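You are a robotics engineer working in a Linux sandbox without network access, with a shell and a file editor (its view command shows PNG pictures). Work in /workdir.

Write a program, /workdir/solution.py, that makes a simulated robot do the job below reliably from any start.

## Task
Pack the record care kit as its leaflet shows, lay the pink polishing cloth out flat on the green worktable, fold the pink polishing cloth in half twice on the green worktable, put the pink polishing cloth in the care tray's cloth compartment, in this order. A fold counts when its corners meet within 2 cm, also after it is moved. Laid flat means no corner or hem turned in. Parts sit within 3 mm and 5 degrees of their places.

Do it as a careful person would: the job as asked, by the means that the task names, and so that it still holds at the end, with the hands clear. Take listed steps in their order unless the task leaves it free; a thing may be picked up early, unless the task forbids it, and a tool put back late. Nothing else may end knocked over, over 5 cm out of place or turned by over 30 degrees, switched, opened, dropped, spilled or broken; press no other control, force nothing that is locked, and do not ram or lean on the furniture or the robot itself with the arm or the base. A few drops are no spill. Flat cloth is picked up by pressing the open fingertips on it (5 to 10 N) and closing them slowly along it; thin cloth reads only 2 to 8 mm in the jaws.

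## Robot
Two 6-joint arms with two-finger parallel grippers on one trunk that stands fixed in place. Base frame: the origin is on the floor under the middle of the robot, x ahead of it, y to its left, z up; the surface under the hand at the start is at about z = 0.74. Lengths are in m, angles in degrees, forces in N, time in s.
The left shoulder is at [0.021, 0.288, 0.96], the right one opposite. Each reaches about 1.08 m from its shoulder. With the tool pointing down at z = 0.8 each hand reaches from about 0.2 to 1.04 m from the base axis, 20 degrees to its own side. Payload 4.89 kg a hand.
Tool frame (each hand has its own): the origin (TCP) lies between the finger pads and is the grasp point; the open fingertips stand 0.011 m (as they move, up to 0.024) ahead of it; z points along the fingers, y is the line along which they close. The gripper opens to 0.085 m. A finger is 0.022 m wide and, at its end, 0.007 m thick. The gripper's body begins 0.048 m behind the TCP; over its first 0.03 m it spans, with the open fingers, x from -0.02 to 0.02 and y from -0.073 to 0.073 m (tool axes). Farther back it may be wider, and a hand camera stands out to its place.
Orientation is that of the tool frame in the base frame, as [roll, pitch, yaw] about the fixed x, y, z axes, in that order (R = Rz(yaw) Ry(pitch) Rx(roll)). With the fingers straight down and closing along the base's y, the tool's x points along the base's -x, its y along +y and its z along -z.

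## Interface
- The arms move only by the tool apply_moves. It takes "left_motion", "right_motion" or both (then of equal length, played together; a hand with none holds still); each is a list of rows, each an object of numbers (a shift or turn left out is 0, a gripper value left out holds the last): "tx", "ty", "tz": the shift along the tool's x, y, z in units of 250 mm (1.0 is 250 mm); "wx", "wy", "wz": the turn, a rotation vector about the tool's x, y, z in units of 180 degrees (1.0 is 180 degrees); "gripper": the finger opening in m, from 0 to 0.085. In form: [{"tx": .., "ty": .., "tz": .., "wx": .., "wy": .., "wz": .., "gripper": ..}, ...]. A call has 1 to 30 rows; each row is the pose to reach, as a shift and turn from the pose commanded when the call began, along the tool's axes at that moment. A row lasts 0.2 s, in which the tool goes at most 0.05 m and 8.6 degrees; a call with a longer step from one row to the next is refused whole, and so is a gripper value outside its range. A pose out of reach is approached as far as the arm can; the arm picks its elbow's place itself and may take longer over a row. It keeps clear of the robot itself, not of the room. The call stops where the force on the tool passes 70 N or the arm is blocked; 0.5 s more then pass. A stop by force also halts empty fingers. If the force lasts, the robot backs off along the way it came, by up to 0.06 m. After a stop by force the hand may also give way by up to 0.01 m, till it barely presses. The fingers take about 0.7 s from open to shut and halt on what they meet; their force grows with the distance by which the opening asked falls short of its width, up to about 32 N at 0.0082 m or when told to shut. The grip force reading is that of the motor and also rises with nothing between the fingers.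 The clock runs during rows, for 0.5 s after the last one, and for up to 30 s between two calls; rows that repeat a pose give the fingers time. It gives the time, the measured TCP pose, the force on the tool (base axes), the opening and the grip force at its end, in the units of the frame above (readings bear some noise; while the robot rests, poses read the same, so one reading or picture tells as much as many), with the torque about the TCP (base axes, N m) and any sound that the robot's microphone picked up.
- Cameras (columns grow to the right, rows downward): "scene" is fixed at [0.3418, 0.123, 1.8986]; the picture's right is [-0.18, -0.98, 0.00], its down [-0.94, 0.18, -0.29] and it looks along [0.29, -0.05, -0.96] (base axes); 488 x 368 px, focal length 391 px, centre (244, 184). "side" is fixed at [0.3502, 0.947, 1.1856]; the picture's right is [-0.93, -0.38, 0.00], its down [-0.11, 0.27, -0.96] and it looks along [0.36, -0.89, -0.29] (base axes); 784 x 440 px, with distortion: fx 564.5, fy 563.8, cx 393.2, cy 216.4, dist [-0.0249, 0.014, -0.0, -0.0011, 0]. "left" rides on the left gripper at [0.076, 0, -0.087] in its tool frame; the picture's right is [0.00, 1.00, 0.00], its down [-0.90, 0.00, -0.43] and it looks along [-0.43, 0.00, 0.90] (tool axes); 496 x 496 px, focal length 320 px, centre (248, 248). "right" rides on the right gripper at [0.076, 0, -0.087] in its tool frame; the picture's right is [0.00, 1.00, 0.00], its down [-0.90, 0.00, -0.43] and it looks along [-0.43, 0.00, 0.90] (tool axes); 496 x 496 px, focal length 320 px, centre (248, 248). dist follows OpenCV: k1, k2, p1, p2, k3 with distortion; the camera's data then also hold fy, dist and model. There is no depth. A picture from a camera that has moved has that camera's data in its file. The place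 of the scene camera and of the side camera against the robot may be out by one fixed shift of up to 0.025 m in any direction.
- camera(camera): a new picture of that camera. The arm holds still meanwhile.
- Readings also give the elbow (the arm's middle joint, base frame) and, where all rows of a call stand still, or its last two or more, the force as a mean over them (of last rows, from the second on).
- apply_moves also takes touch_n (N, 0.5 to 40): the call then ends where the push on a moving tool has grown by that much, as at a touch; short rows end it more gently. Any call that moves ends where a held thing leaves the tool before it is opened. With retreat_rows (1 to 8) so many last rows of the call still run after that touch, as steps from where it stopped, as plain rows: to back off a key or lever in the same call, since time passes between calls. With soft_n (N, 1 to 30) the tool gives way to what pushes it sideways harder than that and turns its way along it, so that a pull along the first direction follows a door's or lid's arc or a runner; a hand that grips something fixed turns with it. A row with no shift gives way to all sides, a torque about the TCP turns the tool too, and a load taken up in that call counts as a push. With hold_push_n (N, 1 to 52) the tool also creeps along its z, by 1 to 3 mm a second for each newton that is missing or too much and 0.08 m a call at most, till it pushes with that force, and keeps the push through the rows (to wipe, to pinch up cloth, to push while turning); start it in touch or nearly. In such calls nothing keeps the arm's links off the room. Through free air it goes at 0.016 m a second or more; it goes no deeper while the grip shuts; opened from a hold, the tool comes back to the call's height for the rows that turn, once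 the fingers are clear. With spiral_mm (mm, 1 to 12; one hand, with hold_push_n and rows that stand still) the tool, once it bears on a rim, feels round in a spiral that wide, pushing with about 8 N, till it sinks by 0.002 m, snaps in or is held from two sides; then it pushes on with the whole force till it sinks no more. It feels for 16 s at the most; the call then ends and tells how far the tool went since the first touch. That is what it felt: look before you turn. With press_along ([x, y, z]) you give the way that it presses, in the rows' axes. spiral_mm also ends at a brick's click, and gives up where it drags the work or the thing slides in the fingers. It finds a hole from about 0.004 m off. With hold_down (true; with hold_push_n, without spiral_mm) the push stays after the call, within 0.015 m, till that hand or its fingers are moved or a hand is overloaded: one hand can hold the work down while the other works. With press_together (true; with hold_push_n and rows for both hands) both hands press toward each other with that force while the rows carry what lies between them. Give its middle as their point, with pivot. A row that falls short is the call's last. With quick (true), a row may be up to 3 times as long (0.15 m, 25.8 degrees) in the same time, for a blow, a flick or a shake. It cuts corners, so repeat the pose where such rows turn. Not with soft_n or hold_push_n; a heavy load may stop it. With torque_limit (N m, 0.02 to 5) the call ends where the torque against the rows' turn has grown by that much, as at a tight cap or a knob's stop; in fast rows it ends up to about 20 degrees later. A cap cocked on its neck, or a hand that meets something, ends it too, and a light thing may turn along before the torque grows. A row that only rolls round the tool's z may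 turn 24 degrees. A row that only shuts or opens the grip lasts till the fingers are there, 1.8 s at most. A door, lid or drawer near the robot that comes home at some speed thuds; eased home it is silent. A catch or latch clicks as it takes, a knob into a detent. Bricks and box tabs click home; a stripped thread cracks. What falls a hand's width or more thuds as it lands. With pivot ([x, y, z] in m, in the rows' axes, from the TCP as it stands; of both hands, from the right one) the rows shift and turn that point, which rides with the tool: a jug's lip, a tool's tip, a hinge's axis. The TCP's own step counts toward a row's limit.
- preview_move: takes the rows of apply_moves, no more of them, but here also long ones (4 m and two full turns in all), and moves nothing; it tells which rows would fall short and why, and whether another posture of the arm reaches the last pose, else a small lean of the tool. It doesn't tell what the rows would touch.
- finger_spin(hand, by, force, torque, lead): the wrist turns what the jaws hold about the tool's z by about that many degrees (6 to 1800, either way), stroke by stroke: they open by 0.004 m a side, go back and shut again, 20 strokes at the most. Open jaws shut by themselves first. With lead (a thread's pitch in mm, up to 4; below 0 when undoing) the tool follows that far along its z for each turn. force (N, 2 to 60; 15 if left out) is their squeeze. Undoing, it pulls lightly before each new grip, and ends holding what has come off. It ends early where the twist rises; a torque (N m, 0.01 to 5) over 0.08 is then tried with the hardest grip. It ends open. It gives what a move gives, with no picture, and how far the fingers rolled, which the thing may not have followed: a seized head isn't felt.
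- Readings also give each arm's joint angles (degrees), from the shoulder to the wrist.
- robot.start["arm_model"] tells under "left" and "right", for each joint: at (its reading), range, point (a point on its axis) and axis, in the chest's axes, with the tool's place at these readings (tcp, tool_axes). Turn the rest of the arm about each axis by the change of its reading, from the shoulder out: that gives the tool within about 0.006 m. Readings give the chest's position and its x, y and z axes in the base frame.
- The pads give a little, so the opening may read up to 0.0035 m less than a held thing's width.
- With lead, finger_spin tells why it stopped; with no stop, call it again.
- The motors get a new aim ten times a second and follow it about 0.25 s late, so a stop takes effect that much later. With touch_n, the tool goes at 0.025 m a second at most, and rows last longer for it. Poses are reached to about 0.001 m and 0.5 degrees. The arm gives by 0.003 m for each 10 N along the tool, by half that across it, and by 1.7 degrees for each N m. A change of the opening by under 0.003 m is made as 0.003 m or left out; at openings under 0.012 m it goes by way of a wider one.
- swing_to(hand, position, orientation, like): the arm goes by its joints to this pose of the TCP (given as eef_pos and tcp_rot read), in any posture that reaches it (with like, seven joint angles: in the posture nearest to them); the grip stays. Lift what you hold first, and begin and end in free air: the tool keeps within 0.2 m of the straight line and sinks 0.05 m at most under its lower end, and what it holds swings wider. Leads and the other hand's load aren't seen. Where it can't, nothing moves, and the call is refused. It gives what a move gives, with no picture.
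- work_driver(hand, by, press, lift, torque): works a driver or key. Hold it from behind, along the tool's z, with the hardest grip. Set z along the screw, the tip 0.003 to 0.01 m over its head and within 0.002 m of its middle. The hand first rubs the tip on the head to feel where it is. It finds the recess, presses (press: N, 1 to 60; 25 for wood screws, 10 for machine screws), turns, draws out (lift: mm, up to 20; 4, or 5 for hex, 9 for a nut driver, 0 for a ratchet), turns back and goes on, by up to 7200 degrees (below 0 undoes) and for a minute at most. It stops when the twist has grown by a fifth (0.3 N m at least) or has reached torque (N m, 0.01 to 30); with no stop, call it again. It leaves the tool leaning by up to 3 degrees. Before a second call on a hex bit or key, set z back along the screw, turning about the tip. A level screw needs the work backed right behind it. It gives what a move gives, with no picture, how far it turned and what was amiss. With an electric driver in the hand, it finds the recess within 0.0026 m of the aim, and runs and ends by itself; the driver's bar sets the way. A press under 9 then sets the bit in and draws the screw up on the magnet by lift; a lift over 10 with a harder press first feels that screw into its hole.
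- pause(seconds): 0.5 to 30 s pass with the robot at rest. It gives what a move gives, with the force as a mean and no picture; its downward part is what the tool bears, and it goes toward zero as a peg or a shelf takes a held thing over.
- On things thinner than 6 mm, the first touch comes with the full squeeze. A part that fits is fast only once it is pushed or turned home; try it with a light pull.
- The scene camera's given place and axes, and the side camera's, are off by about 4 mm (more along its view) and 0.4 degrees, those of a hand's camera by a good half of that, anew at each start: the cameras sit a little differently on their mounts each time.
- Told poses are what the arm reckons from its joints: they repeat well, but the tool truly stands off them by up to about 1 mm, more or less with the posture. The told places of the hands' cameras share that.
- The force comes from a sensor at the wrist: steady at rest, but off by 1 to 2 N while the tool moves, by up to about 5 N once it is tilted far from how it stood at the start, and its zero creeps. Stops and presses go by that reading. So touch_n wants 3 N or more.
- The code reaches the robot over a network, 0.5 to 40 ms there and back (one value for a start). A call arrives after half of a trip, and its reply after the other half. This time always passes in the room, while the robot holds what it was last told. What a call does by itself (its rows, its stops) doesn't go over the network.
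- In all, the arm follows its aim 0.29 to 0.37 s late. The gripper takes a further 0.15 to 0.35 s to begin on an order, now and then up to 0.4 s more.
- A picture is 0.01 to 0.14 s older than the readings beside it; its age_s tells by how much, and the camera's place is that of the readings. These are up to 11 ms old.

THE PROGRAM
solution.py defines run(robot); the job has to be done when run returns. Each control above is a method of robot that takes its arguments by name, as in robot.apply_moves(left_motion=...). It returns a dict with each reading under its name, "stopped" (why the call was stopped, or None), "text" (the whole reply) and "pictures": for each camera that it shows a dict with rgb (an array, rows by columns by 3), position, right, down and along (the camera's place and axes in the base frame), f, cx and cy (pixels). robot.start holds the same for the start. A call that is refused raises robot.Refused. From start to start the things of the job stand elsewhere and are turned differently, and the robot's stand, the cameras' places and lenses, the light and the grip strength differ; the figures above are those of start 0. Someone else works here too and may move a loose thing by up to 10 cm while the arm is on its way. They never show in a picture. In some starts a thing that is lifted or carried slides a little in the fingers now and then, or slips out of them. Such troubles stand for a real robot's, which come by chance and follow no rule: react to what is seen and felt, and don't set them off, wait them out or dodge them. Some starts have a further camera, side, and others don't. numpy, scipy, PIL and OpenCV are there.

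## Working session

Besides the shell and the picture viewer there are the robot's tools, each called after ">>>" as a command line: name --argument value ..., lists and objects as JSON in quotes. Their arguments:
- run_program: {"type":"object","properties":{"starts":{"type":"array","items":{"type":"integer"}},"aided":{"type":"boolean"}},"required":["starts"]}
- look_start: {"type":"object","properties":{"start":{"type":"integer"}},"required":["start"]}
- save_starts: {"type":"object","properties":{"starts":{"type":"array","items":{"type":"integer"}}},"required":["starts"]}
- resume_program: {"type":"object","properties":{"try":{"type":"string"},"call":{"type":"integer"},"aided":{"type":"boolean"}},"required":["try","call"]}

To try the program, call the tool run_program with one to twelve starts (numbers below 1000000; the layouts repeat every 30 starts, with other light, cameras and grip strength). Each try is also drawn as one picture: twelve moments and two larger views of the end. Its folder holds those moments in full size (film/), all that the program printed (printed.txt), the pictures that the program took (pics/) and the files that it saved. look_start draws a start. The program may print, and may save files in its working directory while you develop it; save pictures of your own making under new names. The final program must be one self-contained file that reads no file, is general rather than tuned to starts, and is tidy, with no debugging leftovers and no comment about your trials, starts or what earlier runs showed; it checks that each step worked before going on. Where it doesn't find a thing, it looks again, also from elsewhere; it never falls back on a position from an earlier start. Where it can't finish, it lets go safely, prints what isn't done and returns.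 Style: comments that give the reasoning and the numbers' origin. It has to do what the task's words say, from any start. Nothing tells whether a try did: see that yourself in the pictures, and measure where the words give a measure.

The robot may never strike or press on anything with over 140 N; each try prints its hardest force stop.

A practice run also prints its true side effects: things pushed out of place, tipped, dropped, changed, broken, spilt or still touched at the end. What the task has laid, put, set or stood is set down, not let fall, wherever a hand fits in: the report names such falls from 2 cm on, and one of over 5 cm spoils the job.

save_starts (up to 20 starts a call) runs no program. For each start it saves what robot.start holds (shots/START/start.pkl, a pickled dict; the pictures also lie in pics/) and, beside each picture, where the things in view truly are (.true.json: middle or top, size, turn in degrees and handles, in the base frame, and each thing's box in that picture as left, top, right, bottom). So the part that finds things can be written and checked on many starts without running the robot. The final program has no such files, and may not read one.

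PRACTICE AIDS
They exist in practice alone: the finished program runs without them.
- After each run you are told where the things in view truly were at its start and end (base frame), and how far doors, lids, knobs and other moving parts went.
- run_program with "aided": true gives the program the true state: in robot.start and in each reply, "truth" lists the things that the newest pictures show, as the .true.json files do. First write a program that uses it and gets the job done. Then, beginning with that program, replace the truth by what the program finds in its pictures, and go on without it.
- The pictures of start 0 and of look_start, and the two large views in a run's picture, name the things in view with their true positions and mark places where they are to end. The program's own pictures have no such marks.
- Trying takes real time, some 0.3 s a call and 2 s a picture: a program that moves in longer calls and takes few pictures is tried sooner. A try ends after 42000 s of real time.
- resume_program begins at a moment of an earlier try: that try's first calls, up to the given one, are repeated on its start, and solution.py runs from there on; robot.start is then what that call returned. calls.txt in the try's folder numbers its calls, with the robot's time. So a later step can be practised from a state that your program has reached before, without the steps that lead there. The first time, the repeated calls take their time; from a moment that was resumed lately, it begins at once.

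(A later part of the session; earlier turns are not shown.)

```bash
cd /workdir; ls; wc -l src/*; cat src/00_head.py src/10_arms.py
```

```text
__pycache__
dev
pics
runs
shots
solution.py
src
src_v034
src_v035
src_v037
start0
t1.py
t2.py
    94 src/00_head.py
   147 src/10_arms.py
    55 src/18_colour.py
   157 src/20_view.py
    36 src/25_kit.py
   124 src/30_shape.py
    30 src/32_parts.py
    32 src/40_fit.py
    94 src/42_tray.py
   185 src/44_search.py
   163 src/50_bench.py
   358 src/55_pack.py
   118 src/60_outline.py
   236 src/62_hands.py
   228 src/64_flatten.py
   145 src/66_fold.py
  2202 total
"""Pack the record care kit, lay the polishing cloth flat, fold it twice and stow it.

Lengths are in metres and angles in degrees; poses are 4 x 4 matrices in the base frame.
"""
import collections
import copy
import functools
import itertools

import cv2
import numpy as np
from scipy import ndimage, optimize
from scipy.spatial.transform import Rotation

HANDS = ("left", "right")
OTHER = {"left": "right", "right": "left"}
UP = np.array([0.0, 0.0, 1.0])


class GiveUp(Exception):
    """A step cannot be finished; the message says what is left undone."""


# ------------------------------------------------------------------------------------------------
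# Geometry
# ------------------------------------------------------------------------------------------------

def unit(vector):
    vector = np.asarray(vector, float)
    return vector / np.maximum(np.linalg.norm(vector, axis=-1, keepdims=True), 1e-12)


def dist(a, b):
    return np.linalg.norm(np.asarray(a) - np.asarray(b), axis=-1)


def wrap(angle, period=360.0):
    return (angle + period / 2) % period - period / 2


def bearing(vector):
    return np.degrees(np.arctan2(vector[1], vector[0]))


def toward(angle):
    """The level unit vector with that bearing, as (x, y)."""
    return np.array([np.cos(np.radians(angle)), np.sin(np.radians(angle))])


def spin(axis, angle):
    return Rotation.from_rotvec(unit(axis) * np.radians(angle)).as_matrix()


def angle_between(a, b):
    return np.degrees(np.arccos(np.clip(unit(a) @ unit(b), -1.0, 1.0)))


def swing(a, b):
    """The smallest rotation that takes direction a to direction b."""
    axis = np.cross(a, b)
    return spin(axis if np.linalg.norm(axis) > 1e-9 else [1, 0, 0], angle_between(a, b))


def pose(position, rotation=np.eye(3)):
    result = np.eye(4)
    result[:3, :3], result[:3, 3] = rotation, position
    return result


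def shifted(frame, shift):
    return pose(frame[:3, 3] + shift, frame[:3, :3])


def at_height(frame, z):
    return pose([*frame[:2, 3], z], frame[:3, :3])


def apply(frame, points):
    return np.asarray(points) @ frame[:3, :3].T + frame[:3, 3]


def inverse(frame):
    return pose(-frame[:3, :3].T @ frame[:3, 3], frame[:3, :3].T)


def nudged(frame, change):
    """The frame shifted by change[:3] and turned about its own origin by the vector change[3:]."""
    return pose(frame[:3, 3] + change[:3], Rotation.from_rotvec(change[3:]).as_matrix() @ frame[:3, :3])


def turn_between(a, b):
    return np.degrees(Rotation.from_matrix(a[:3, :3].T @ b[:3, :3]).magnitude())


# ------------------------------------------------------------------------------------------------
# Arms
# ------------------------------------------------------------------------------------------------

DOWN = np.diag([-1.0, 1.0, -1.0])   # fingers down, closing along y, camera on the robot's side
WIDE_OPEN = 0.085
# Lengths read off arm_model. The wrist lies beside the plane of upper arm and forearm.
SHOULDER_Z, ARM_LENGTH, WRIST_OFFSET, WRIST_LINK, WRIST_TO_TCP = 0.96, 0.425 + 0.392, 0.133, 0.100, 0.242
WRIST_RANGE = 168.0                 # the last joint has +-175 degrees


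def tool(position, yaw=0.0, lean=(0.0, 0.0)):
    """Fingers down, turned by yaw; lean is a level vector (degrees long) that the body tips toward."""
    return pose(position, spin([-lean[1], lean[0], 0], np.hypot(*lean)) @ spin(UP, yaw) @ DOWN)


def fingertip(opening):
    """How far the fingertips stand ahead of the TCP: 11 mm open, 24 mm shut, on a 57 mm link's arc."""
    link = 0.05715
    return 0.024 - link * (0.9957 - np.sqrt(1 - ((opening / 2 - 0.0053) / link) ** 2))


class Arms:
    """Moves the hands through base-frame poses. Rows count from the last commanded pose, so that is kept."""

    def __init__(self, robot):
        self.robot = robot
        self.reply = robot.start
        self.axis = {hand: np.array(robot.start["arm_model"][hand]["point"][0][:2]) for hand in HANDS}
        self.aim = {hand: self.pose(hand) for hand in HANDS}

    def pose(self, hand):
        rotation = Rotation.from_euler("xyz", self.reply[hand + "_tcp_rot"], degrees=True)
        return pose(self.reply[hand + "_eef_pos"], rotation.as_matrix())

    def gap(self, hand):
        return self.reply[hand + "_finger_gap"]

    def force(self, hand):
        return np.array(self.reply[hand + "_ft_force"])

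    def slack_yaw(self, hand, position):
        """The yaw at which the wrist's last joint is in the middle of its range there."""
        reach = np.asarray(position)[:2] - self.axis[hand]
        beside = np.degrees(np.arcsin(min(WRIST_OFFSET / np.linalg.norm(reach), 0.9)))
        return bearing(reach) + (beside if hand == "left" else -beside)

    def stretch(self, hand, frame):
        """The share of their joint length that upper arm and forearm have to span for this tool pose."""
        wrist = apply(frame, [0, 0, -WRIST_TO_TCP])
        radius = np.sqrt(max(dist(wrist[:2], self.axis[hand]) ** 2 - WRIST_OFFSET ** 2, 0))
        # The link before the wrist lies in the arm's plane, square to the tool.
        link = WRIST_LINK * unit([-frame[2, 2], frame[:2, 2] @ toward(self.slack_yaw(hand, wrist))])
        return dist([radius, wrist[2] - SHOULDER_Z], link) / ARM_LENGTH

    def split(self, hand, frame):
        """A tool pose's lean (a rotation vector) and its yaw, unwrapped into the wrist's range."""
        lean = swing(UP, -frame[:3, 2])
        middle = self.slack_yaw(hand, frame[:3, 3])
        yaw = bearing(-(lean.T @ frame[:3, 0]))
        return Rotation.from_matrix(lean).as_rotvec(), middle + wrap(yaw - middle)

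    def wrist_allows(self, hand, frame):
        return abs(self.split(hand, frame)[1] - self.slack_yaw(hand, frame[:3, 3])) < WRIST_RANGE

    def rows_needed(self, hand, start, goal, step, turn):
        (lean_a, yaw_a), (lean_b, yaw_b) = self.split(hand, start), self.split(hand, goal)
        sweep = np.degrees(dist(lean_a, lean_b)), abs(yaw_b - yaw_a)
        angle = np.hypot(*sweep) + 0.4 * min(sweep)
        return max(1, int(np.ceil(max(dist(start[:3, 3], goal[:3, 3]) / step, angle / turn))))

    def line(self, hand, start, goal, count):
        """Poses on the straight way to the goal; the yaw goes round the way that the wrist can."""
        (lean_a, yaw_a), (lean_b, yaw_b) = self.split(hand, start), self.split(hand, goal)
        return [pose(start[:3, 3] + s * (goal[:3, 3] - start[:3, 3]),
                     Rotation.from_rotvec(lean_a + s * (lean_b - lean_a)).as_matrix()
                     @ spin(UP, yaw_a + s * (yaw_b - yaw_a)) @ DOWN)
                for s in np.arange(1, count + 1) / count]

    def route(self, goals, step=0.048, turn=8.2):
        """For each hand, poses through its list of goals; both hands reach each goal together."""
        goals = {hand: way if isinstance(way, list) else [way] for hand, way in goals.items()}
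        tracks = {hand: [self.aim[hand]] for hand in goals}
        for leg in zip(*goals.values()):
            count = max(self.rows_needed(hand, tracks[hand][-1], goal, step, turn)
                        for hand, goal in zip(goals, leg))
            for hand, goal in zip(goals, leg):
                tracks[hand] += self.line(hand, tracks[hand][-1], goal, count)
        return {hand: track[1:] for hand, track in tracks.items()}

    def rows(self, hand, track, openings=None):
        rows = []
        for index, frame in enumerate(track):
            change = inverse(self.aim[hand]) @ frame
            values = [*change[:3, 3] / 0.25, *Rotation.from_matrix(change[:3, :3]).as_rotvec() / np.pi]
            rows.append(dict(zip(("tx", "ty", "tz", "wx", "wy", "wz"), map(float, values))))
            if openings is not None and openings[index] is not None:
                rows[-1]["gripper"] = float(np.clip(openings[index], 0.0, WIDE_OPEN))
        return rows

    def play(self, tracks, grip=None, **options):
        """Run the tracks, a pose a row, and tell whether they were run to their end.

        grip gives a hand's opening: one value for all rows, or a list with one for each.
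        """
        count = len(next(iter(tracks.values())))
        openings = {hand: value if isinstance(value, list) else [value] * count
                    for hand, value in (grip or {}).items()}
        for first in range(0, count, 30):
            chunk = slice(first, first + 30)
            motions = {hand + "_motion": self.rows(hand, track[chunk], openings.get(hand, [None] * count)[chunk])
                       for hand, track in tracks.items()}
            self.reply = self.robot.apply_moves(**motions, **options)
            goals = {hand: track[chunk][-1] for hand, track in tracks.items()}
            # A row that falls short ends the call without notice, so the poses are compared.
            arrived = not self.reply["stopped"] and all(
                dist(self.pose(hand)[:3, 3], goal[:3, 3]) < 0.006 and turn_between(self.pose(hand), goal) < 3
                for hand, goal in goals.items())
            # The commanded pose is never told. Readings scatter round it by 0.5 mm, so after a plain
            # move it is put halfway between goal and reading, and errors die away instead of adding up.
            for hand, goal in goals.items():
                plain = arrived and "hold_push_n" not in options
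                self.aim[hand] = self.line(hand, goal, self.pose(hand), 2)[0] if plain else self.pose(hand)
            if not arrived:
                return False
        return True

    def move(self, grip=None, step=0.048, turn=8.2, settle=0, options=None, **goals):
        """Straight moves through the given poses (left=..., right=...), then `settle` rows at rest."""
        tracks = {hand: track + track[-1:] * settle for hand, track in self.route(goals, step, turn).items()}
        return self.play(tracks, grip, **(options or {}))

    def travel(self, grip=None, **goals):
        """A brisk move through free air, with a row at rest so that a picture can follow."""
        return self.move(grip, step=0.075, turn=20.0, settle=1, options={"quick": True}, **goals)

    def set_grip(self, **openings):
        return self.play({hand: [self.aim[hand]] for hand in openings}, openings)

    def can_reach(self, **goals):
        """Whether the hands would get through these poses, by the robot's own preview."""
        tracks = self.route(goals, step=0.25, turn=60.0)
        reply = self.robot.preview_move(**{hand + "_motion": self.rows(hand, track)
                                           for hand, track in tracks.items()})
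        return not any("fall short" in key for key in reply)
```

```bash
cd /workdir; cat src/60_outline.py src/62_hands.py
```

```text
# ------------------------------------------------------------------------------------------------
# Seeing the cloth
# ------------------------------------------------------------------------------------------------

# A pointed place of the outline: where its flanks meet, its bisector (pointing off the cloth), its angle,
# the chance that it is one of the cloth's four own corners, and how far round the outline it lies.
Corner = collections.namedtuple("Corner", "tip out angle chance run")


def left_of(vector):
    return np.stack([-vector[..., 1], vector[..., 0]], -1)


def pink_in(view):
    red, green, blue = np.moveaxis(view.smooth + 10, -1, 0)
    return (red > 1.3 * green) & (blue > 0.95 * green) & (red > 1.15 * blue) & (view.clear > 0)


class Outline:
    """The outline of the pink cloth in a view, as points 1 mm apart, anticlockwise on a level plane.

    The cloth is plain, and neither hems nor layers show on it, so all is read from this outline.
    """

    def __init__(self, view, pixels, z):
        self.view, self.z = view, z
        points = view.on_plane(pixels, z)[:, :2]
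        self.area = cv2.contourArea(points.astype(np.float32), oriented=True)
        order = slice(None, None, 1 if self.area > 0 else -1)
        points, self.area = points[order], abs(self.area)
        real = view.sample(cv2.erode(view.clear, np.ones((7, 7)), borderValue=0), pixels[order]) > 0.99
        points = ndimage.gaussian_filter1d(points, 1.0, axis=0, mode="wrap")
        run = np.concatenate([[0], np.cumsum(dist(points[1:], points[:-1]))])
        marks = np.arange(0, run[-1], 0.001)
        self.points = np.column_stack([np.interp(marks, run, values) for values in points.T])
        self.real = np.interp(marks, run, real) > 0.99      # false along the fingers and the picture's border
        self.middle = (self.points.min(0) + self.points.max(0)) / 2

    @classmethod
    def find(cls, view, z=TABLE_Z + 0.002):
        """The largest pink patch in the view, or None. The kit's red and purple parts are far smaller."""
        pink = ndimage.binary_opening(ndimage.binary_fill_holes(pink_in(view)), iterations=1)
        borders, _ = cv2.findContours(pink.astype(np.uint8), cv2.RETR_EXTERNAL, cv2.CHAIN_APPROX_NONE)
        outlines = [cls(view, border[:, 0].astype(float), z) for border in borders if len(border) > 100]
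        return max((outline for outline in outlines if outline.area > 0.003), key=lambda o: o.area, default=None)

    def flank(self, index, way):
        """The 30 mm that leave that point: their middle, their direction, and two signs of a fold there.

        A hem lies flat. A fold is round, so its rim has another sheen than the rest and shades the table.
        """
        points = self.points.take(index + way * np.arange(5, 30), 0, mode="wrap")
        middle = points.mean(0)
        direction = np.linalg.svd(points - middle, full_matrices=False)[2][0]
        direction *= np.sign(direction @ (points[-1] - points[0]))

        def colour(first, last):
            strip = points[3:, None] + way * left_of(direction) * np.arange(first, last + 1)[:, None] / 1000
            pixels = self.view.project(np.insert(strip, 2, self.z, axis=2))
            return np.log(self.view.sample(self.view.smooth, pixels) + 10).mean(1)

        sheen = abs(np.median((colour(3, 5) - colour(10, 16)) @ [1, -1, 0]))
        return middle, direction, sheen, np.median((colour(-22, -14) - colour(-6, -3)).mean(1))

    def corners(self):
        """The pointed places of the outline."""
        back, ahead = (unit(np.roll(self.points, shift, 0) - self.points) for shift in (18, -18))
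        bend = np.degrees(np.arctan2((left_of(-back) * ahead).sum(1), (-back * ahead).sum(1)))
        seen = ndimage.minimum_filter1d(self.real, 41, mode="wrap")
        found = []
        for index in np.flatnonzero((bend == ndimage.maximum_filter1d(bend, 31, mode="wrap")) & (bend > 35) & seen):
            (p, q), (a, b), sheens, shades = zip(self.flank(index, -1), self.flank(index, 1))
            angle, out = angle_between(a, b), -unit(a + b)
            near = self.points.take(index + np.arange(-10, 11), 0, mode="wrap")
            tip = near[(near @ out).argmax()]
            if 30 < angle < 150:
                crossing = p + a * ((q - p) @ left_of(b)) / (a @ left_of(b))
                tip = crossing if dist(crossing, tip) < 0.005 else tip
            # Where a fold ends in a hem the angle is 90 degrees or more, so the sharper, the likelier a corner.
            # The weights are a logistic fit to some 700 labelled points.
            odds = np.exp(1.65 - 0.037 * max(angle, 60) - 0.79 * np.log(max(sheens) + 0.01) - 4.7 * max(max(shades), 0))
            found.append(Corner(tip, out, angle, odds / (1 + odds), index / 1000))
        return found

    def between(self, a, b):
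        """The shorter way along the outline from one corner to another."""
        return abs(wrap(a.run - b.run, len(self.points) / 1000))

    def quad(self):
        """The four outermost points, anticlockwise, for a cloth that lies as a rectangle."""
        box = cv2.boxPoints(cv2.minAreaRect((1000 * self.points).astype(np.float32)))
        outward = toward(bearing(box[1] - box[0]) + 45 + 90 * np.arange(4)).T
        tips = self.points[(self.points @ outward.T).argmax(0)]
        return tips + 0.0015 * outward       # blur rounds off that much

    def axis(self, near):
        """The direction of that pair of its sides which runs nearest to the given one."""
        sides = np.roll(self.quad(), -1, 0) - self.quad()
        ways = unit([sides[0] - sides[2], sides[1] - sides[3], sides[2] - sides[0], sides[3] - sides[1]])
        return ways[(ways @ near).argmax()]

    def edge(self, out):
        """The middle of the side that faces that way: its outermost point within a finger's width."""
        quad = self.quad()
        middle = quad[np.argsort(quad @ out)[2:]].mean(0)
        offsets = self.points - middle
        return middle + out * (offsets[abs(offsets @ left_of(out)) < 0.011] @ out).max()

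    def lane(self, way, offsets):
        """Where the cloth begins and ends, on average, along lines that run that way so far left of its middle."""
        around = self.points - self.quad().mean(0)
        lines = [self.points[np.argsort(abs(around @ left_of(way) - offset))[:8]] for offset in offsets]
        return [np.mean([line[pick(line @ way)] for line in lines], 0) for pick in (np.argmin, np.argmax)]

    def span(self, way):
        return np.ptp(self.points @ way)


# ------------------------------------------------------------------------------------------------
# Handling cloth
# ------------------------------------------------------------------------------------------------

CLOTH_SIDE = 0.255
AHEAD, LEFT = np.eye(2)
SIDES = {"left": LEFT, "right": -LEFT}
ASIDE = {"left": tool([0.42, 0.62, 1.02]), "right": tool([0.45, -0.30, 1.02])}
FULL_STRETCH = 0.98                 # beyond this the elbow is so straight that moves fall short

# A way to take the cloth: the tool's pose with its fingertips on the ground, and the opening it starts from.
Pinch = collections.namedtuple("Pinch", "frame opening")


def level(vector, z=0.0):
    return np.array([*vector[:2], z])


def tip_of(frame):
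    return apply(frame, [0, 0, fingertip(0.0)])


def with_tip(point, yaw=0.0, lean=(0.0, 0.0)):
    """Like tool(), but with the shut fingertips at the point."""
    frame = tool(np.zeros(3), yaw, lean)
    return shifted(frame, point - tip_of(frame))


def pinch_at(point, yaw, opening, lean, ground):
    rotation = tool(np.zeros(3), yaw, lean)[:3, :3]
    rise = abs(rotation[2, :2]) @ [0.011, opening / 2 + 0.007]
    return Pinch(pose(level(point, ground + rise) - rotation[:, 2] * fingertip(opening), rotation), opening)


class ClothHands:
    """Looks at the cloth, takes it, lays it and lets it go."""

    def __init__(self, bench):
        self.bench, self.arms = bench, bench.arms
        self.plan = Plan((0.15, -0.30), (1.15, 0.80), 0.005)
        self.bare = None            # the cells of the plan where nothing but the cloth lies on the table
        self.far_x = None           # where the shelf begins
        self.spot = None            # the middle of the place where the cloth is laid out
        self.place = None           # where it was last seen or laid

    def rise(self):
        low = {hand: at_height(frame, SAFE_Z) for hand, frame in self.arms.aim.items() if frame[2, 3] < SAFE_Z - 0.005}
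        if low:
            self.arms.move(**low)

    def aside(self, hand):
        """Out of the other hand's way and view."""
        if dist(self.arms.aim[hand][:3, 3], ASIDE[hand][:3, 3]) > 0.01:
            self.arms.travel(**{hand: ASIDE[hand]})

    def view_of(self, point, height, stances=(("right", 0), ("right", -115), ("left", 0), ("left", 90))):
        """A view from above by the first hand and yaw that reach; the right camera is the calibrated one."""
        for hand, yaw in stances:
            frame = overlook(point, height, yaw)
            if self.arms.stretch(hand, frame) < FULL_STRETCH:
                break
        self.rise()
        self.aside(OTHER[hand])
        self.arms.travel(grip={hand: WIDE_OPEN}, **{hand: frame})
        return self.bench.look(hand)

    def survey(self):
        """Map the bare table left of the tray, and choose a spot with room that both hands reach."""
        bare = np.zeros(self.plan.shape, bool)
        for point in ((0.55, 0.10), (0.70, 0.25), (0.66, 0.46)):
            view = self.view_of(point, 0.46, [("left", 90)])
            image, seen = self.plan.straighten(view, np.maximum(view.odds("table"), pink_in(view)), TABLE_Z)
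            bare |= seen & (image > 0.5)
            cloth = Outline.find(view)
            self.place = cloth.middle if cloth else self.place
        self.bare = ndimage.binary_opening(ndimage.binary_fill_holes(ndimage.binary_closing(bare, iterations=2)),
                                           iterations=3)
        if not self.bare.any():
            raise GiveUp("no bare table was found for the cloth")
        # The shelf overhangs the table's far edge by 50 mm.
        self.far_x = self.plan.points[self.bare][:, 0].max() - 0.06
        free = self.bare & (self.plan.points[..., 0] < self.far_x - 0.03)
        for part, frame in self.bench.places().items():
            # A hand's camera sticks out by 0.1 m, low enough to meet a bottle.
            free &= dist(self.plan.points, part.middle(frame)[:2]) > part.radius + 0.07 * (part.height > 0.05)
        room = ndimage.distance_transform_cdt(np.pad(free, 1))[1:-1, 1:-1] * self.plan.cell
        # 50 mm all round the flat cloth is enough. Of such places the one toward the right arm is taken.
        merit = 10 * np.minimum(room, CLOTH_SIDE / 2 + 0.05) - dist(self.plan.points, [0.58, 0.0])
        self.spot = self.plan.place(np.unravel_index(merit.argmax(), merit.shape))

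    def see(self, heights=(0.40, 0.44, 0.48), z=TABLE_Z + 0.002):
        """The cloth's whole outline. If it isn't where it was, the table is searched."""
        aims = [self.spot + shift for shift in ([0, 0], [0.15, 0.2], [-0.1, 0.2], [0, -0.3], [0, -0.6])]
        for aim in aims if self.place is None else [self.place] + aims:
            for height in heights:
                aim = np.array([np.clip(aim[0], 0.42, min(self.far_x - 0.12, 0.86)), aim[1]])
                cloth = Outline.find(self.view_of(aim, height), z)
                if cloth is None:
                    break
                aim = self.place = cloth.middle
                if cloth.real.all():
                    break
            if cloth is not None:
                return cloth
        raise GiveUp("the cloth was not found")

    def ground_at(self, point):
        """The height of what lies under the cloth there."""
        if outside(TRAY_SIZE, apply(inverse(self.bench.tray), level(point))) < 0:
            return POCKET_FLOOR
        return TABLE_Z if self.plan.read(self.bare, point) > 0.5 else BOARD_Z

    def is_clear(self, hand, frame, opening):
        """Whether the arm reaches this pose, and the hand there is clear of all but the table and the cloth."""
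        points = apply(frame, hand_points(opening)) + 0.005 * UP
        low = points[points[:, 2] < BOARD_Z, :2]
        return (self.arms.stretch(hand, frame) < FULL_STRETCH and dist(frame[:2, 3], self.arms.axis[hand]) > 0.29
                and all(self.plan.read(self.bare, point) > 0.5 for point in low[::5])
                and points[:, 0].max() < self.far_x and self.bench.clearance(points) > 0.003)

    def pinches(self, hand, yaw, ways, roll=(0.0, 0.0), ground=TABLE_Z):
        """A pinch for each (point, opening), leaning along the pads if reach or room ask for it; or None."""
        for lean in (0, 8, -8, 16, -16, 24, -24):
            pinches = [pinch_at(point, yaw, opening, roll + lean * toward(yaw), ground) for point, opening in ways]
            if all(self.is_clear(hand, *pinch) for pinch in pinches):
                return pinches
        return None

    def reaching(self, hand, point, yaw, lean=(0.0, 0.0)):
        """The pose with the fingertips at the point, leaning toward the arm's shoulder as far as its reach needs."""
        for angle in range(0, 42, 2):
            frame = with_tip(point, yaw, lean + angle * unit(self.arms.axis[hand] - point[:2]))
            if self.arms.stretch(hand, frame) < FULL_STRETCH - 0.01:
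                break
        return frame

    def yaws_for(self, hand, point, yaw, goal, turn):
        """Those of the jaws' two like yaws from which the wrist can go on to the goal, turning that much."""
        slack, slack_later = self.arms.slack_yaw(hand, point), self.arms.slack_yaw(hand, goal)
        options = slack + wrap(yaw + np.array([0, 180]) - slack)
        return [option for option in options
                if max(abs(option - slack), abs(option + turn - slack_later)) < WRIST_RANGE - 10]

    def tip(self, hand):
        return tip_of(self.arms.aim[hand])

    def yaw(self, hand):
        return self.arms.split(hand, self.arms.aim[hand])[1]

    def lean(self, hand):
        return -left_of(np.degrees(self.arms.split(hand, self.arms.aim[hand])[0][:2]))

    def holds(self, *hands):
        """Empty jaws shut to 0.4 mm or less; cloth keeps them 0.7 mm apart or more."""
        return all(0.0006 < self.arms.gap(hand) < 0.012 for hand in hands)

    def approach(self, **pinches):
        """Bring the hands over these pinches; a hand that has none makes way."""
        self.rise()
        if len(pinches) == 1:
            self.aside(OTHER[next(iter(pinches))])
        else:
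            # A hand that is over the cloth makes way first, so that the two come in from their own sides.
            self.arms.travel(**{hand: shifted(pinches[hand].frame, level(0.08 * SIDES[hand], 0.16)) for hand in HANDS})
        return self.arms.travel(grip={hand: pinch.opening for hand, pinch in pinches.items()},
                                **{hand: shifted(pinch.frame, 0.10 * UP) for hand, pinch in pinches.items()})

    def set_down(self, **pinches):
        """Lower the open fingertips till they all but touch."""
        def above(hand, height):
            return shifted(pinches[hand].frame, height * UP)

        return (self.arms.move(grip={hand: pinch.opening for hand, pinch in pinches.items()}, settle=2,
                               **{hand: above(hand, 0.03) for hand in pinches})
                and self.arms.play({hand: [above(hand, height) for height in (0.015, 0.006, 0.003, 0.003)]
                                    for hand in pinches}))

    def rub(self, hands, shift, force, **options):
        """Press with the open fingertips and move them level. The pads take the upper layer along."""
        shares = np.linspace(0, 1, int(np.ceil(np.linalg.norm(shift) / 0.012)) + 1)
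        self.arms.play({hand: [shifted(self.arms.aim[hand], level(shift) * share) for share in (0, 0, *shares, 1)]
                        for hand in hands}, hold_push_n=force, **options)

    def lift(self, hands, height):
        return self.arms.move(settle=1, **{hand: shifted(self.arms.aim[hand], height * UP) for hand in hands})

    def close(self, hands):
        """Press with the open fingertips, and close them in steps."""
        # Cloth that slides from under a finger ends the call, so it is taken up again where it stopped.
        for _ in range(3):
            steps = {hand: [None] * 3 + [gap * (gap > 0.012) for gap in np.linspace(self.arms.gap(hand), 0, 6)[1:]]
                     for hand in hands}
            self.arms.play({hand: [self.arms.aim[hand]] * 8 for hand in hands}, steps, hold_push_n=7.0)
            if not self.arms.reply["stopped"]:
                break
        # Friction on the table may stall the fingers; they finish as the hand comes off it.
        self.lift(hands, 0.010)

    def take(self, **choices):
        """Each hand tries its list of pinches till it has cloth; tell whether all then have."""
        if not all(choices.values()) or not self.approach(**{hand: pinches[0] for hand, pinches in choices.items()}):
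            return False
        for pinches in zip(*choices.values()):
            empty = {hand: pinch for hand, pinch in zip(choices, pinches) if not self.holds(hand)}
            if self.set_down(**empty):
                self.close(empty)
            if self.holds(*choices):
                return True
        return False

    def drape(self, hands, way, length, drag, lean=0.0, ground=TABLE_Z, low=0.006):
        """Lower what hangs from the hands while they move that way, so that it lies out behind them."""
        tracks = {}
        for hand in hands:
            start, yaw, splay = self.tip(hand)[:2], self.yaw(hand), left_of(way) * (self.lean(hand) @ left_of(way))
            marks = [(share, (length + 0.6 * drag) * share) for share in np.linspace(0.1, 1, 10)] + [(1, length + drag)]
            tracks[hand] = [self.reaching(hand, level(start + way * run, ground + low + (length - low) * (1 - share) ** 1.15),
                                          yaw, splay + lean * share * way) for share, run in marks]
        return self.arms.move(step=0.03, **tracks) and self.holds(*hands)

    def unpinch(self, hands, opening):
        """Open the fingers while they press, which draws the pinched pleat flat again."""
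        openings = [None] * 3 + list(np.linspace(0.016, opening, 4))
        self.arms.play({hand: [backed_off(self.arms.aim[hand], fingertip(gap or 0.0) - fingertip(0.0)) for gap in openings]
                        for hand in hands}, {hand: openings for hand in hands}, hold_push_n=4.0)

    def let_go(self, *hands):
        """Open close over the ground, and draw the fingers out along their length."""
        for _ in range(4):
            heights = {hand: self.tip(hand)[2] - self.ground_at(self.tip(hand)[:2]) for hand in hands if self.holds(hand)}
            high = {hand: shifted(self.arms.aim[hand], (0.015 - height) * UP) for hand, height in heights.items() if height > 0.028}
            if high:
                self.arms.move(step=0.025, **high)
        self.arms.set_grip(**{hand: max(self.arms.gap(hand), 0.022) for hand in hands})
        self.arms.move(step=0.025, **{hand: backed_off(self.arms.aim[hand], 0.05) for hand in hands})
```

```bash
cd /workdir; cat src/64_flatten.py src/66_fold.py
```

```text
# ------------------------------------------------------------------------------------------------
# Laying the cloth flat
# ------------------------------------------------------------------------------------------------

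# A corner pinch's distance behind the tip, and its opening. Astride the corner, the fingers stand on the
# table and buckle up all that lies between them. On top of it, they gather the upper layer alone.
ASTRIDE, ON_TOP = ((0.013, 0.060), (0.018, 0.070)), (0.028, 0.046)
HANG_Z = TABLE_Z + 0.34             # from here the cloth hangs free, whichever points are held
HEM_APART = CLOTH_SIDE - 0.022       # the fingertips' distance with a hem just straight between them
FLATTEN_ROUNDS = 24


LANE = np.array([0.04, 0.07, 0.10])  # the lines that stand for one half of the cloth, from its middle


def is_open(cloth, share):
    """Whether the outline is a square with sides of at least that share of the cloth's."""
    quad = cloth.quad()
    return dist(quad, np.roll(quad, -1, 0)).min() > share * CLOTH_SIDE and cloth.area > share * CLOTH_SIDE ** 2


def lies_flat(cloth):
    """A corner turned in by 12 mm shortens a side by 4 %, and a hem turned in takes as much off the area."""
    return is_open(cloth, 0.96)


class Flattener(ClothHands):
    """Opens the cloth by hanging it from two corners and dragging it down onto the table."""

    def __init__(self, bench):
        super().__init__(bench)
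        self.tried = []             # places where the hands have just been; other corners go before these
        self.laid_way = AHEAD       # the way in which the cloth was last laid down
        self.stuck = False          # whether the last spreading opened the cloth no further

    @property
    def landing(self):
        """Where a corner is drawn to: the spot's corner nearest to the right arm."""
        return self.spot - [0.10, 0.11]

    def worth(self, corner):
        return corner.chance * 0.4 ** sum(dist(corner.tip, point) < 0.04 for point in self.tried)

    def facing(self, corner):
        return unit(self.landing - corner.tip) @ corner.out

    def pairs(self, cloth, corners):
        """Pairs of corners with their worth as the two ends of a hem, best first."""
        rated = []
        for a, b in itertools.combinations(corners, 2):
            apart = dist(a.tip, b.tip) / CLOTH_SIDE
            # A hem in sight is no longer than the cloth's side; hung by a diagonal, the cloth stays doubled.
            fit = 0.04 if apart > 1.06 else apart ** 1.5 * (1.0 if cloth.between(a, b) < 1.07 * CLOTH_SIDE else 0.15)
            if apart > 0.35:
                rated.append((self.worth(a) * self.worth(b) * fit, a, b))
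        return sorted(rated, key=lambda entry: -entry[0])

    def pinches_for(self, hand, corner, yaw):
        ways = (ON_TOP, *ASTRIDE) if self.stuck and corner.angle > 75 else ASTRIDE
        fingers = [corner.tip - 0.016 * corner.out + side * left_of(corner.out) for side in (-0.035, 0.035)]
        return self.pinches(hand, yaw, [(corner.tip - depth * corner.out, opening) for depth, opening in ways],
                            ground=max(map(self.ground_at, fingers)))

    def hanging(self, way, apart, yaws, z):
        """Both hands' poses over the end of the spot from which the cloth is laid that way."""
        middle = self.spot - way * (CLOTH_SIDE / 2 + 0.03)
        return {hand: self.reaching(hand, level(middle + SIDES[hand] * apart / 2, z), yaws[hand]) for hand in HANDS}

    def plan_spread(self, cloth, **corners):
        """The pinches, final yaws and way of laying for two corners, or None if the arms can't take them."""
        across = corners["left"].tip - corners["right"].tip
        apart, heading = np.linalg.norm(across), bearing(across)
        # The wrists meet unless the hands are side by side, or far apart with the left one ahead.
        if apart < np.interp(heading, (-5, 20, 45, 120), (0.235, 0.20, 0.14, 0.14), 1, 1):
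            return None
        # The cloth stays on the side of the hem where it lies now, so that its corners aren't turned over.
        way = AHEAD * np.sign((cloth.points.mean(0) - corners["right"].tip) @ left_of(across))
        pinches, yaws = {}, {}
        for hand, side in SIDES.items():
            corner = corners[hand]
            turn = 90 - heading + wrap(bearing(way + side) - bearing(corner.out) - 90 + heading)
            for yaw in self.yaws_for(hand, corner.tip, bearing(-corner.out), self.spot + CLOTH_SIDE / 2 * side, turn):
                camera_between = toward(yaw) @ unit(across) * side[1] > 0.3
                if not pinches.get(hand) and (apart > 0.21 or not camera_between):
                    pinches[hand], yaws[hand] = self.pinches_for(hand, corner, yaw), yaw + turn
            if not pinches.get(hand) or self.ground_at(corner.tip) > TABLE_Z:
                return None
        return pinches, yaws, way

    def spread(self, pinches, yaws, way):
        """Lift two corners, draw them apart till the cloth is taut, and lay it down behind them."""
        def apart():
            return dist(*map(self.tip, HANDS))

        taut_z = TABLE_Z + CLOTH_SIDE + 0.03
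        if not self.take(**pinches):
            self.tried += [self.tip(hand)[:2] for hand in HANDS if not self.holds(hand)]
        elif (self.arms.move(**{hand: shifted(self.arms.aim[hand], 0.12 * UP) for hand in HANDS})
              and self.arms.move(**self.hanging(way, apart() - 0.01, yaws, HANG_Z))):
            taut = not self.arms.move(step=0.005, options={"touch_n": 3}, **self.hanging(way, HEM_APART, yaws, HANG_Z))
            if (self.holds(*HANDS) and self.arms.move(**self.hanging(way, apart() - 0.005 * taut, yaws, taut_z))
                    and self.drape(HANDS, way, CLOTH_SIDE - 0.01, 0.035)):
                self.unpinch(HANDS, 0.050)
                self.laid_way = way
                self.place, self.tried = self.spot, [self.tip(hand)[:2] for hand in HANDS]
        # If one hand has lost its corner on the way, the other lays the cloth out alone.
        holding = [hand for hand in HANDS if self.holds(hand)]
        if len(holding) == 1 and self.tip(holding[0])[2] > TABLE_Z + 0.05:
            self.let_go(OTHER[holding[0]])
            self.arms.move(**{OTHER[holding[0]]: at_height(self.arms.aim[OTHER[holding[0]]], SAFE_Z + 0.1)})
            self.aside(OTHER[holding[0]])
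            self.draw(holding[0], self.yaw(holding[0]), hang=True)
        else:
            self.let_go(*HANDS)

    def draw(self, hand, yaw, hang):
        """Bring the held corner to the landing with the rest trailing behind, low or after hanging it free."""
        start = self.spot + [0.12, 0.11 if hand == "left" else -0.02] if hang else self.tip(hand)[:2]
        way = unit(self.landing - start)
        path = [shifted(self.arms.aim[hand], 0.06 * UP), self.reaching(hand, level(start, HANG_Z), yaw)] if hang else []
        path += [self.reaching(hand, level(self.landing - back * way, TABLE_Z + z), yaw)
                 for back, z in ((0.03, 0.02), (0.0, 0.006))]
        if self.arms.move(step=0.035, **{hand: path}):
            self.place, self.tried = self.landing - 0.13 * way, [self.landing] if hang else []
        else:
            self.tried.append(start)
        self.let_go(hand)

    def pull(self, corner):
        """Draw one corner to where the right hand has room for it; tell whether a hand could get at it.

        Dragged outward over the table, the cloth unrolls. A corner that faces elsewhere would be dragged
        over the heap, so then the cloth is hung up and laid down afresh.
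        """
        away = self.landing - corner.tip
        hang = np.linalg.norm(away) < 0.08 or self.facing(corner) < -0.45 or self.ground_at(corner.tip) > TABLE_Z
        turn = wrap(bearing(-AHEAD - LEFT if hang else away) - bearing(corner.out))
        for hand in HANDS:
            for yaw in self.yaws_for(hand, corner.tip, bearing(-corner.out), self.landing, turn):
                pinches = self.pinches_for(hand, corner, yaw)
                if not pinches:
                    continue
                if self.take(**{hand: pinches}):
                    self.draw(hand, yaw + turn, hang)
                else:
                    self.tried.append(corner.tip)
                    self.let_go(hand)
                return True
        return False

    def presses(self, hand, points, way, lean):
        """Open fingertips side by side across a line that runs that way, at each of the points; or None."""
        yaw = 45 + wrap(bearing(way) - 45, 180)
        return self.pinches(hand, yaw, [(point, 0.064) for point in points], lean)

    def wipe(self, start, end):
        """Hold the cloth down near one end of a lane, and stroke it out over the other end.

        The fingers stay open, for shut ones nip the cloth.
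        """
        way = unit(end - start)
        wiper = "left" if way.sum() > 0 else "right"
        stroke = (0.085 + CLOTH_SIDE - dist(start, end)) * way
        hold = self.presses(OTHER[wiper], [start + 0.035 * way], way, -12 * way)
        ends = self.presses(wiper, [end - 0.07 * way, end - 0.07 * way + stroke], way, 12 * way)
        if hold and ends:
            pinches = {OTHER[wiper]: hold[0], wiper: ends[0]}
            if self.approach(**pinches) and self.set_down(**pinches):
                self.rub([OTHER[wiper]], np.zeros(2), 10.0, hold_down=True)
                self.rub([wiper], stroke, 3.0)

    def roll_out(self, cloth, out):
        """Rub the cloth away from the hem that faces that way. If that hem is tucked under, it rolls out."""
        pinches = {}
        for side in (-1, 1):
            hand = "left" if side * left_of(out).sum() > 0 else "right"
            point = cloth.lane(out, side * LANE)[1] - 0.012 * out
            pinches[hand] = self.pinches(hand, 45 + wrap(bearing(out) - 45, 180), [(point, 0.040), (point - 0.05 * out, 0.040)],
                                         6 * side * left_of(out) * 0)
        if all(pinches.values()):
            first = {hand: ends[0] for hand, ends in pinches.items()}
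            if self.approach(**first) and self.set_down(**first):
                self.rub(HANDS, -0.05 * out, 5.0)

    def smooth(self, cloth):
        """Stroke the ridges out of a cloth that lies open, the shortest lane first; returns its outline."""
        ways = (self.laid_way, -self.laid_way, left_of(self.laid_way), -left_of(self.laid_way))
        strokes = [(way, side * np.sign(way.sum())) for way in ways for side in (-1, 1)]
        while strokes and is_open(cloth, 0.75) and not is_open(cloth, 0.975):
            lanes = [cloth.lane(cloth.axis(way), side * LANE) for way, side in strokes]
            shortest = np.argmin([round(dist(*lane), 4) for lane in lanes])
            if dist(*lanes[shortest]) > CLOTH_SIDE - 0.005:
                break
            strokes.pop(shortest)
            self.wipe(*lanes[shortest])
            cloth = self.see()
        return cloth

    def lay_flat(self):
        """Work at the cloth till it lies flat, and return its outline."""
        area, pulled = 0.0, False
        for _ in range(FLATTEN_ROUNDS):
            cloth = self.see()
            if not pulled or lies_flat(cloth):
                cloth = self.smooth(cloth)
                if is_open(cloth, 0.75) and cloth.span(cloth.axis(self.laid_way)) < CLOTH_SIDE - 0.010:
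                    self.roll_out(cloth, cloth.axis(-self.laid_way))
                    cloth = self.smooth(self.see())
            if lies_flat(cloth):
                return cloth
            self.stuck, area = not self.stuck and cloth.area < 1.1 * area < 0.7 * CLOTH_SIDE ** 2, cloth.area
            corners = sorted(cloth.corners(), key=self.worth, reverse=True)
            pairs = self.pairs(cloth, corners)
            # After a pull any fair pair will do; before, the best one is worth fetching.
            plans = (self.plan_spread(cloth, left=left, right=right) for worth, a, b in pairs
                     if worth >= (0.15 if pulled else 0.6) * pairs[0][0] for left, right in ((a, b), (b, a)))
            plan = next(filter(None, plans), None)
            if plan:
                self.spread(*plan)
            else:
                nearer = [max(pairs[0][1:], key=self.facing)] if pairs and not pulled else []
                blunt = [Corner(cloth.edge(out), out, 180, 0.0, 0.0) for out in (-AHEAD, LEFT, -LEFT, AHEAD)]
                if not any(map(self.pull, nearer + corners + blunt)):
                    break
            pulled = not plan
        raise GiveUp("the cloth could not be laid flat")


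# ------------------------------------------------------------------------------------------------
# Folding and stowing the cloth
# ------------------------------------------------------------------------------------------------

FOLD_OPENINGS = (0.046, 0.054, 0.040)
FOLD_TRIES = 5
STRIP_HEADING = 15
END_PINCHES = ((0.015, 0.064), (0.021, 0.076))
LIP = 0.009


def lies_folded(cloth, long_side):
    """Whether the outline is that of a neat fold, half the cloth's side wide and that long.

    Layers that miss each other by some length add half of it across the fold and all of it along.
    """
    spans = np.array([cloth.span(cloth.axis(way)) for way in (AHEAD, LEFT)])
    excess = np.sort(spans) - [CLOTH_SIDE / 2, long_side]
    return excess.min() > -0.02 and excess.max() < 0.010 and cloth.area > 0.85 * spans.prod()


class Folder(Flattener):
    """Folds the flat cloth twice and lays it into the tray."""

    def lay_doubled(self, heading, new_heading, way, end):
        """Lift the cloth by the two ends of the fold to be, turn it, and lay it down with that fold at `end`.

        Its halves hang alike, so their corners meet without being aimed at. The leading half lands underneath.
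        """
        apart, start, tracks = dist(*map(self.tip, HANDS)), end - 0.16 * way, {}
        for hand, side in SIDES.items():
            lean, yaw = self.lean(hand), self.yaw(hand)
            tracks[hand] = [with_tip(level(self.tip(hand), TABLE_Z + 0.13), yaw, lean)] + [
                self.reaching(hand, level(start + side[1] * apart / 2 * toward(heading + turn), TABLE_Z + 0.135),
                              yaw + turn, lean) for turn in np.linspace(0, new_heading - heading, 6)]
        self.place = end - 0.06 * way
        return self.arms.move(step=0.03, settle=4, **tracks) and self.drape(HANDS, way, 0.115, 0.045, lean=30)

    def fold_once(self, cloth):
        """Double the cloth from the middles of its side hems, into a strip that points at the robot."""
        outs = {hand: cloth.axis(side) for hand, side in SIDES.items()}
        heading, way = bearing(outs["left"]), toward(STRIP_HEADING - 90)
        points = {hand: cloth.edge(out) - 0.010 * out for hand, out in outs.items()}
        laid = (self.take(**{hand: self.pinches(hand, heading, [(points[hand], opening) for opening in FOLD_OPENINGS])
                             for hand in HANDS})
                and self.lay_doubled(heading, STRIP_HEADING, way, self.spot + 0.05 * way))
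        self.tried = [self.tip(hand)[:2] for hand in HANDS]
        self.let_go(*HANDS)
        return laid

    def fold_twice(self, cloth):
        """Double the strip from the middles of its long sides: its fold on the right, its hems on the left.

        A pinch takes only the layer that it touches. So the right hand first draws the upper layer back,
        and the left one, leaning, sets the edges of its pads on the lip of the lower layer that then shows.
        """
        out = cloth.axis(LEFT)
        heading, way = bearing(out), left_of(out)
        lip, fold = cloth.edge(out) - 0.0145 * out, cloth.edge(-out) + 0.017 * out
        left = self.pinches("left", heading - 180, [(lip, FOLD_OPENINGS[0])], 16 * out)
        right = self.pinches("right", heading, [(fold, FOLD_OPENINGS[0])])
        laid = left and right and self.approach(left=left[0], right=right[0]) and self.set_down(right=right[0])
        if laid:
            self.rub(["right"], -LIP * out, 6.0, hold_down=True)
            if self.set_down(left=left[0]):
                self.close(HANDS)
            laid = self.holds(*HANDS) and self.lift(HANDS, 0.03) and self.has_both_layers(lip, out)
            laid = laid and self.lay_doubled(heading, heading, way, self.spot + 0.12 * way)
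        self.let_go(*HANDS)
        return laid

    def has_both_layers(self, lip, out):
        self.bench.look("left")
        return True

    def stow(self, cloth):
        """Take the folded cloth astride its four loose corners, and lay it into its compartment."""
        out, tray = unit(cloth.axis(AHEAD) + cloth.axis(LEFT)), self.bench.tray
        bay = apply(tray, [CLOTH_BAY[0], 0, 0])[:2]
        tip = cloth.quad()[(cloth.quad() @ out).argmax()]
        ways = sorted(toward(bearing(tray[:2, 0]) + 45 + 90 * np.arange(4)).T, key=lambda way: -way @ out)
        for hand, way in itertools.product(("right", "left"), ways):
            turn, end = wrap(bearing(way) - bearing(out)), bay + 0.070 * way
            for yaw in self.yaws_for(hand, tip, bearing(-out), end, turn):
                pinches = self.pinches(hand, yaw, [(tip - depth * out, opening) for depth, opening in END_PINCHES])
                if pinches and self.is_clear(hand, with_tip(level(end, POCKET_FLOOR + 0.008), yaw + turn), 0.045):
                    break
            else:
                continue
            break
        else:
            raise GiveUp("no hand can bring the folded cloth to its compartment")
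        laid = self.take(**{hand: pinches})
        if laid:
            start = end - 0.19 * way
            path = [self.reaching(hand, level(tip - back * out, TABLE_Z + z), yaw)
                    for back, z in ((0.03, 0.06), (0.08, 0.14), (0.10, 0.23))]
            path += [self.reaching(hand, level(start, z), yaw + turn) for z in (TABLE_Z + 0.23, POCKET_FLOOR + 0.19)]
            laid = (self.arms.move(step=0.03, settle=4, **{hand: path})
                    and self.drape([hand], way, 0.165, 0.025, ground=POCKET_FLOOR, low=0.008))
            if laid:
                self.unpinch([hand], 0.045)
            self.place = bay
        self.let_go(hand)
        return laid

    def fold(self, cloth):
        """Fold the flat cloth twice; returns its outline and the way its last fold faces, or None."""
        for _ in range(3):
            self.fold_once(cloth)
            cloth = self.see()
            if not lies_flat(cloth):
                break
        # An end where the lower layer lies back can't be scooped; it then sticks out at the other one.
        for out in (-LEFT, LEFT, -LEFT, LEFT):
            if not lies_folded(cloth, CLOTH_SIDE):
                return None
            self.fold_twice(cloth, out)
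            cloth = self.see(z=TABLE_Z + 0.004)
            if lies_folded(cloth, CLOTH_SIDE / 2):
                return cloth, out
        return None

    def put_away(self, cloth, out):
        """Stow the folded cloth, and tell whether it then lies in its compartment, still folded."""
        for _ in range(3):
            self.bench.track_tray([self.view_of(self.bench.tray[:2, 3], 0.36)])
            laid = self.stow(cloth, out)
            cloth = self.see((0.30, 0.40), POCKET_FLOOR + 0.004) if laid else self.see(z=TABLE_Z + 0.004)
            if laid or not lies_folded(cloth, CLOTH_SIDE / 2):
                break
        inside = outside(CLOTH_BAY[1], apply(inverse(self.bench.tray), np.insert(cloth.points, 2, 0, axis=1))
                         - [CLOTH_BAY[0], 0, 0]).max() < 0.002
        return inside and lies_folded(cloth, CLOTH_SIDE / 2)

    def finish(self):
        """Lay flat, fold and stow; whatever goes amiss on the way, the cloth is laid flat again."""
        self.survey()
        for _ in range(FOLD_TRIES):
            folded = self.fold(self.lay_flat())
            if folded and self.put_away(*folded):
                return
        raise GiveUp("the cloth does not lie neatly folded in its compartment")
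```

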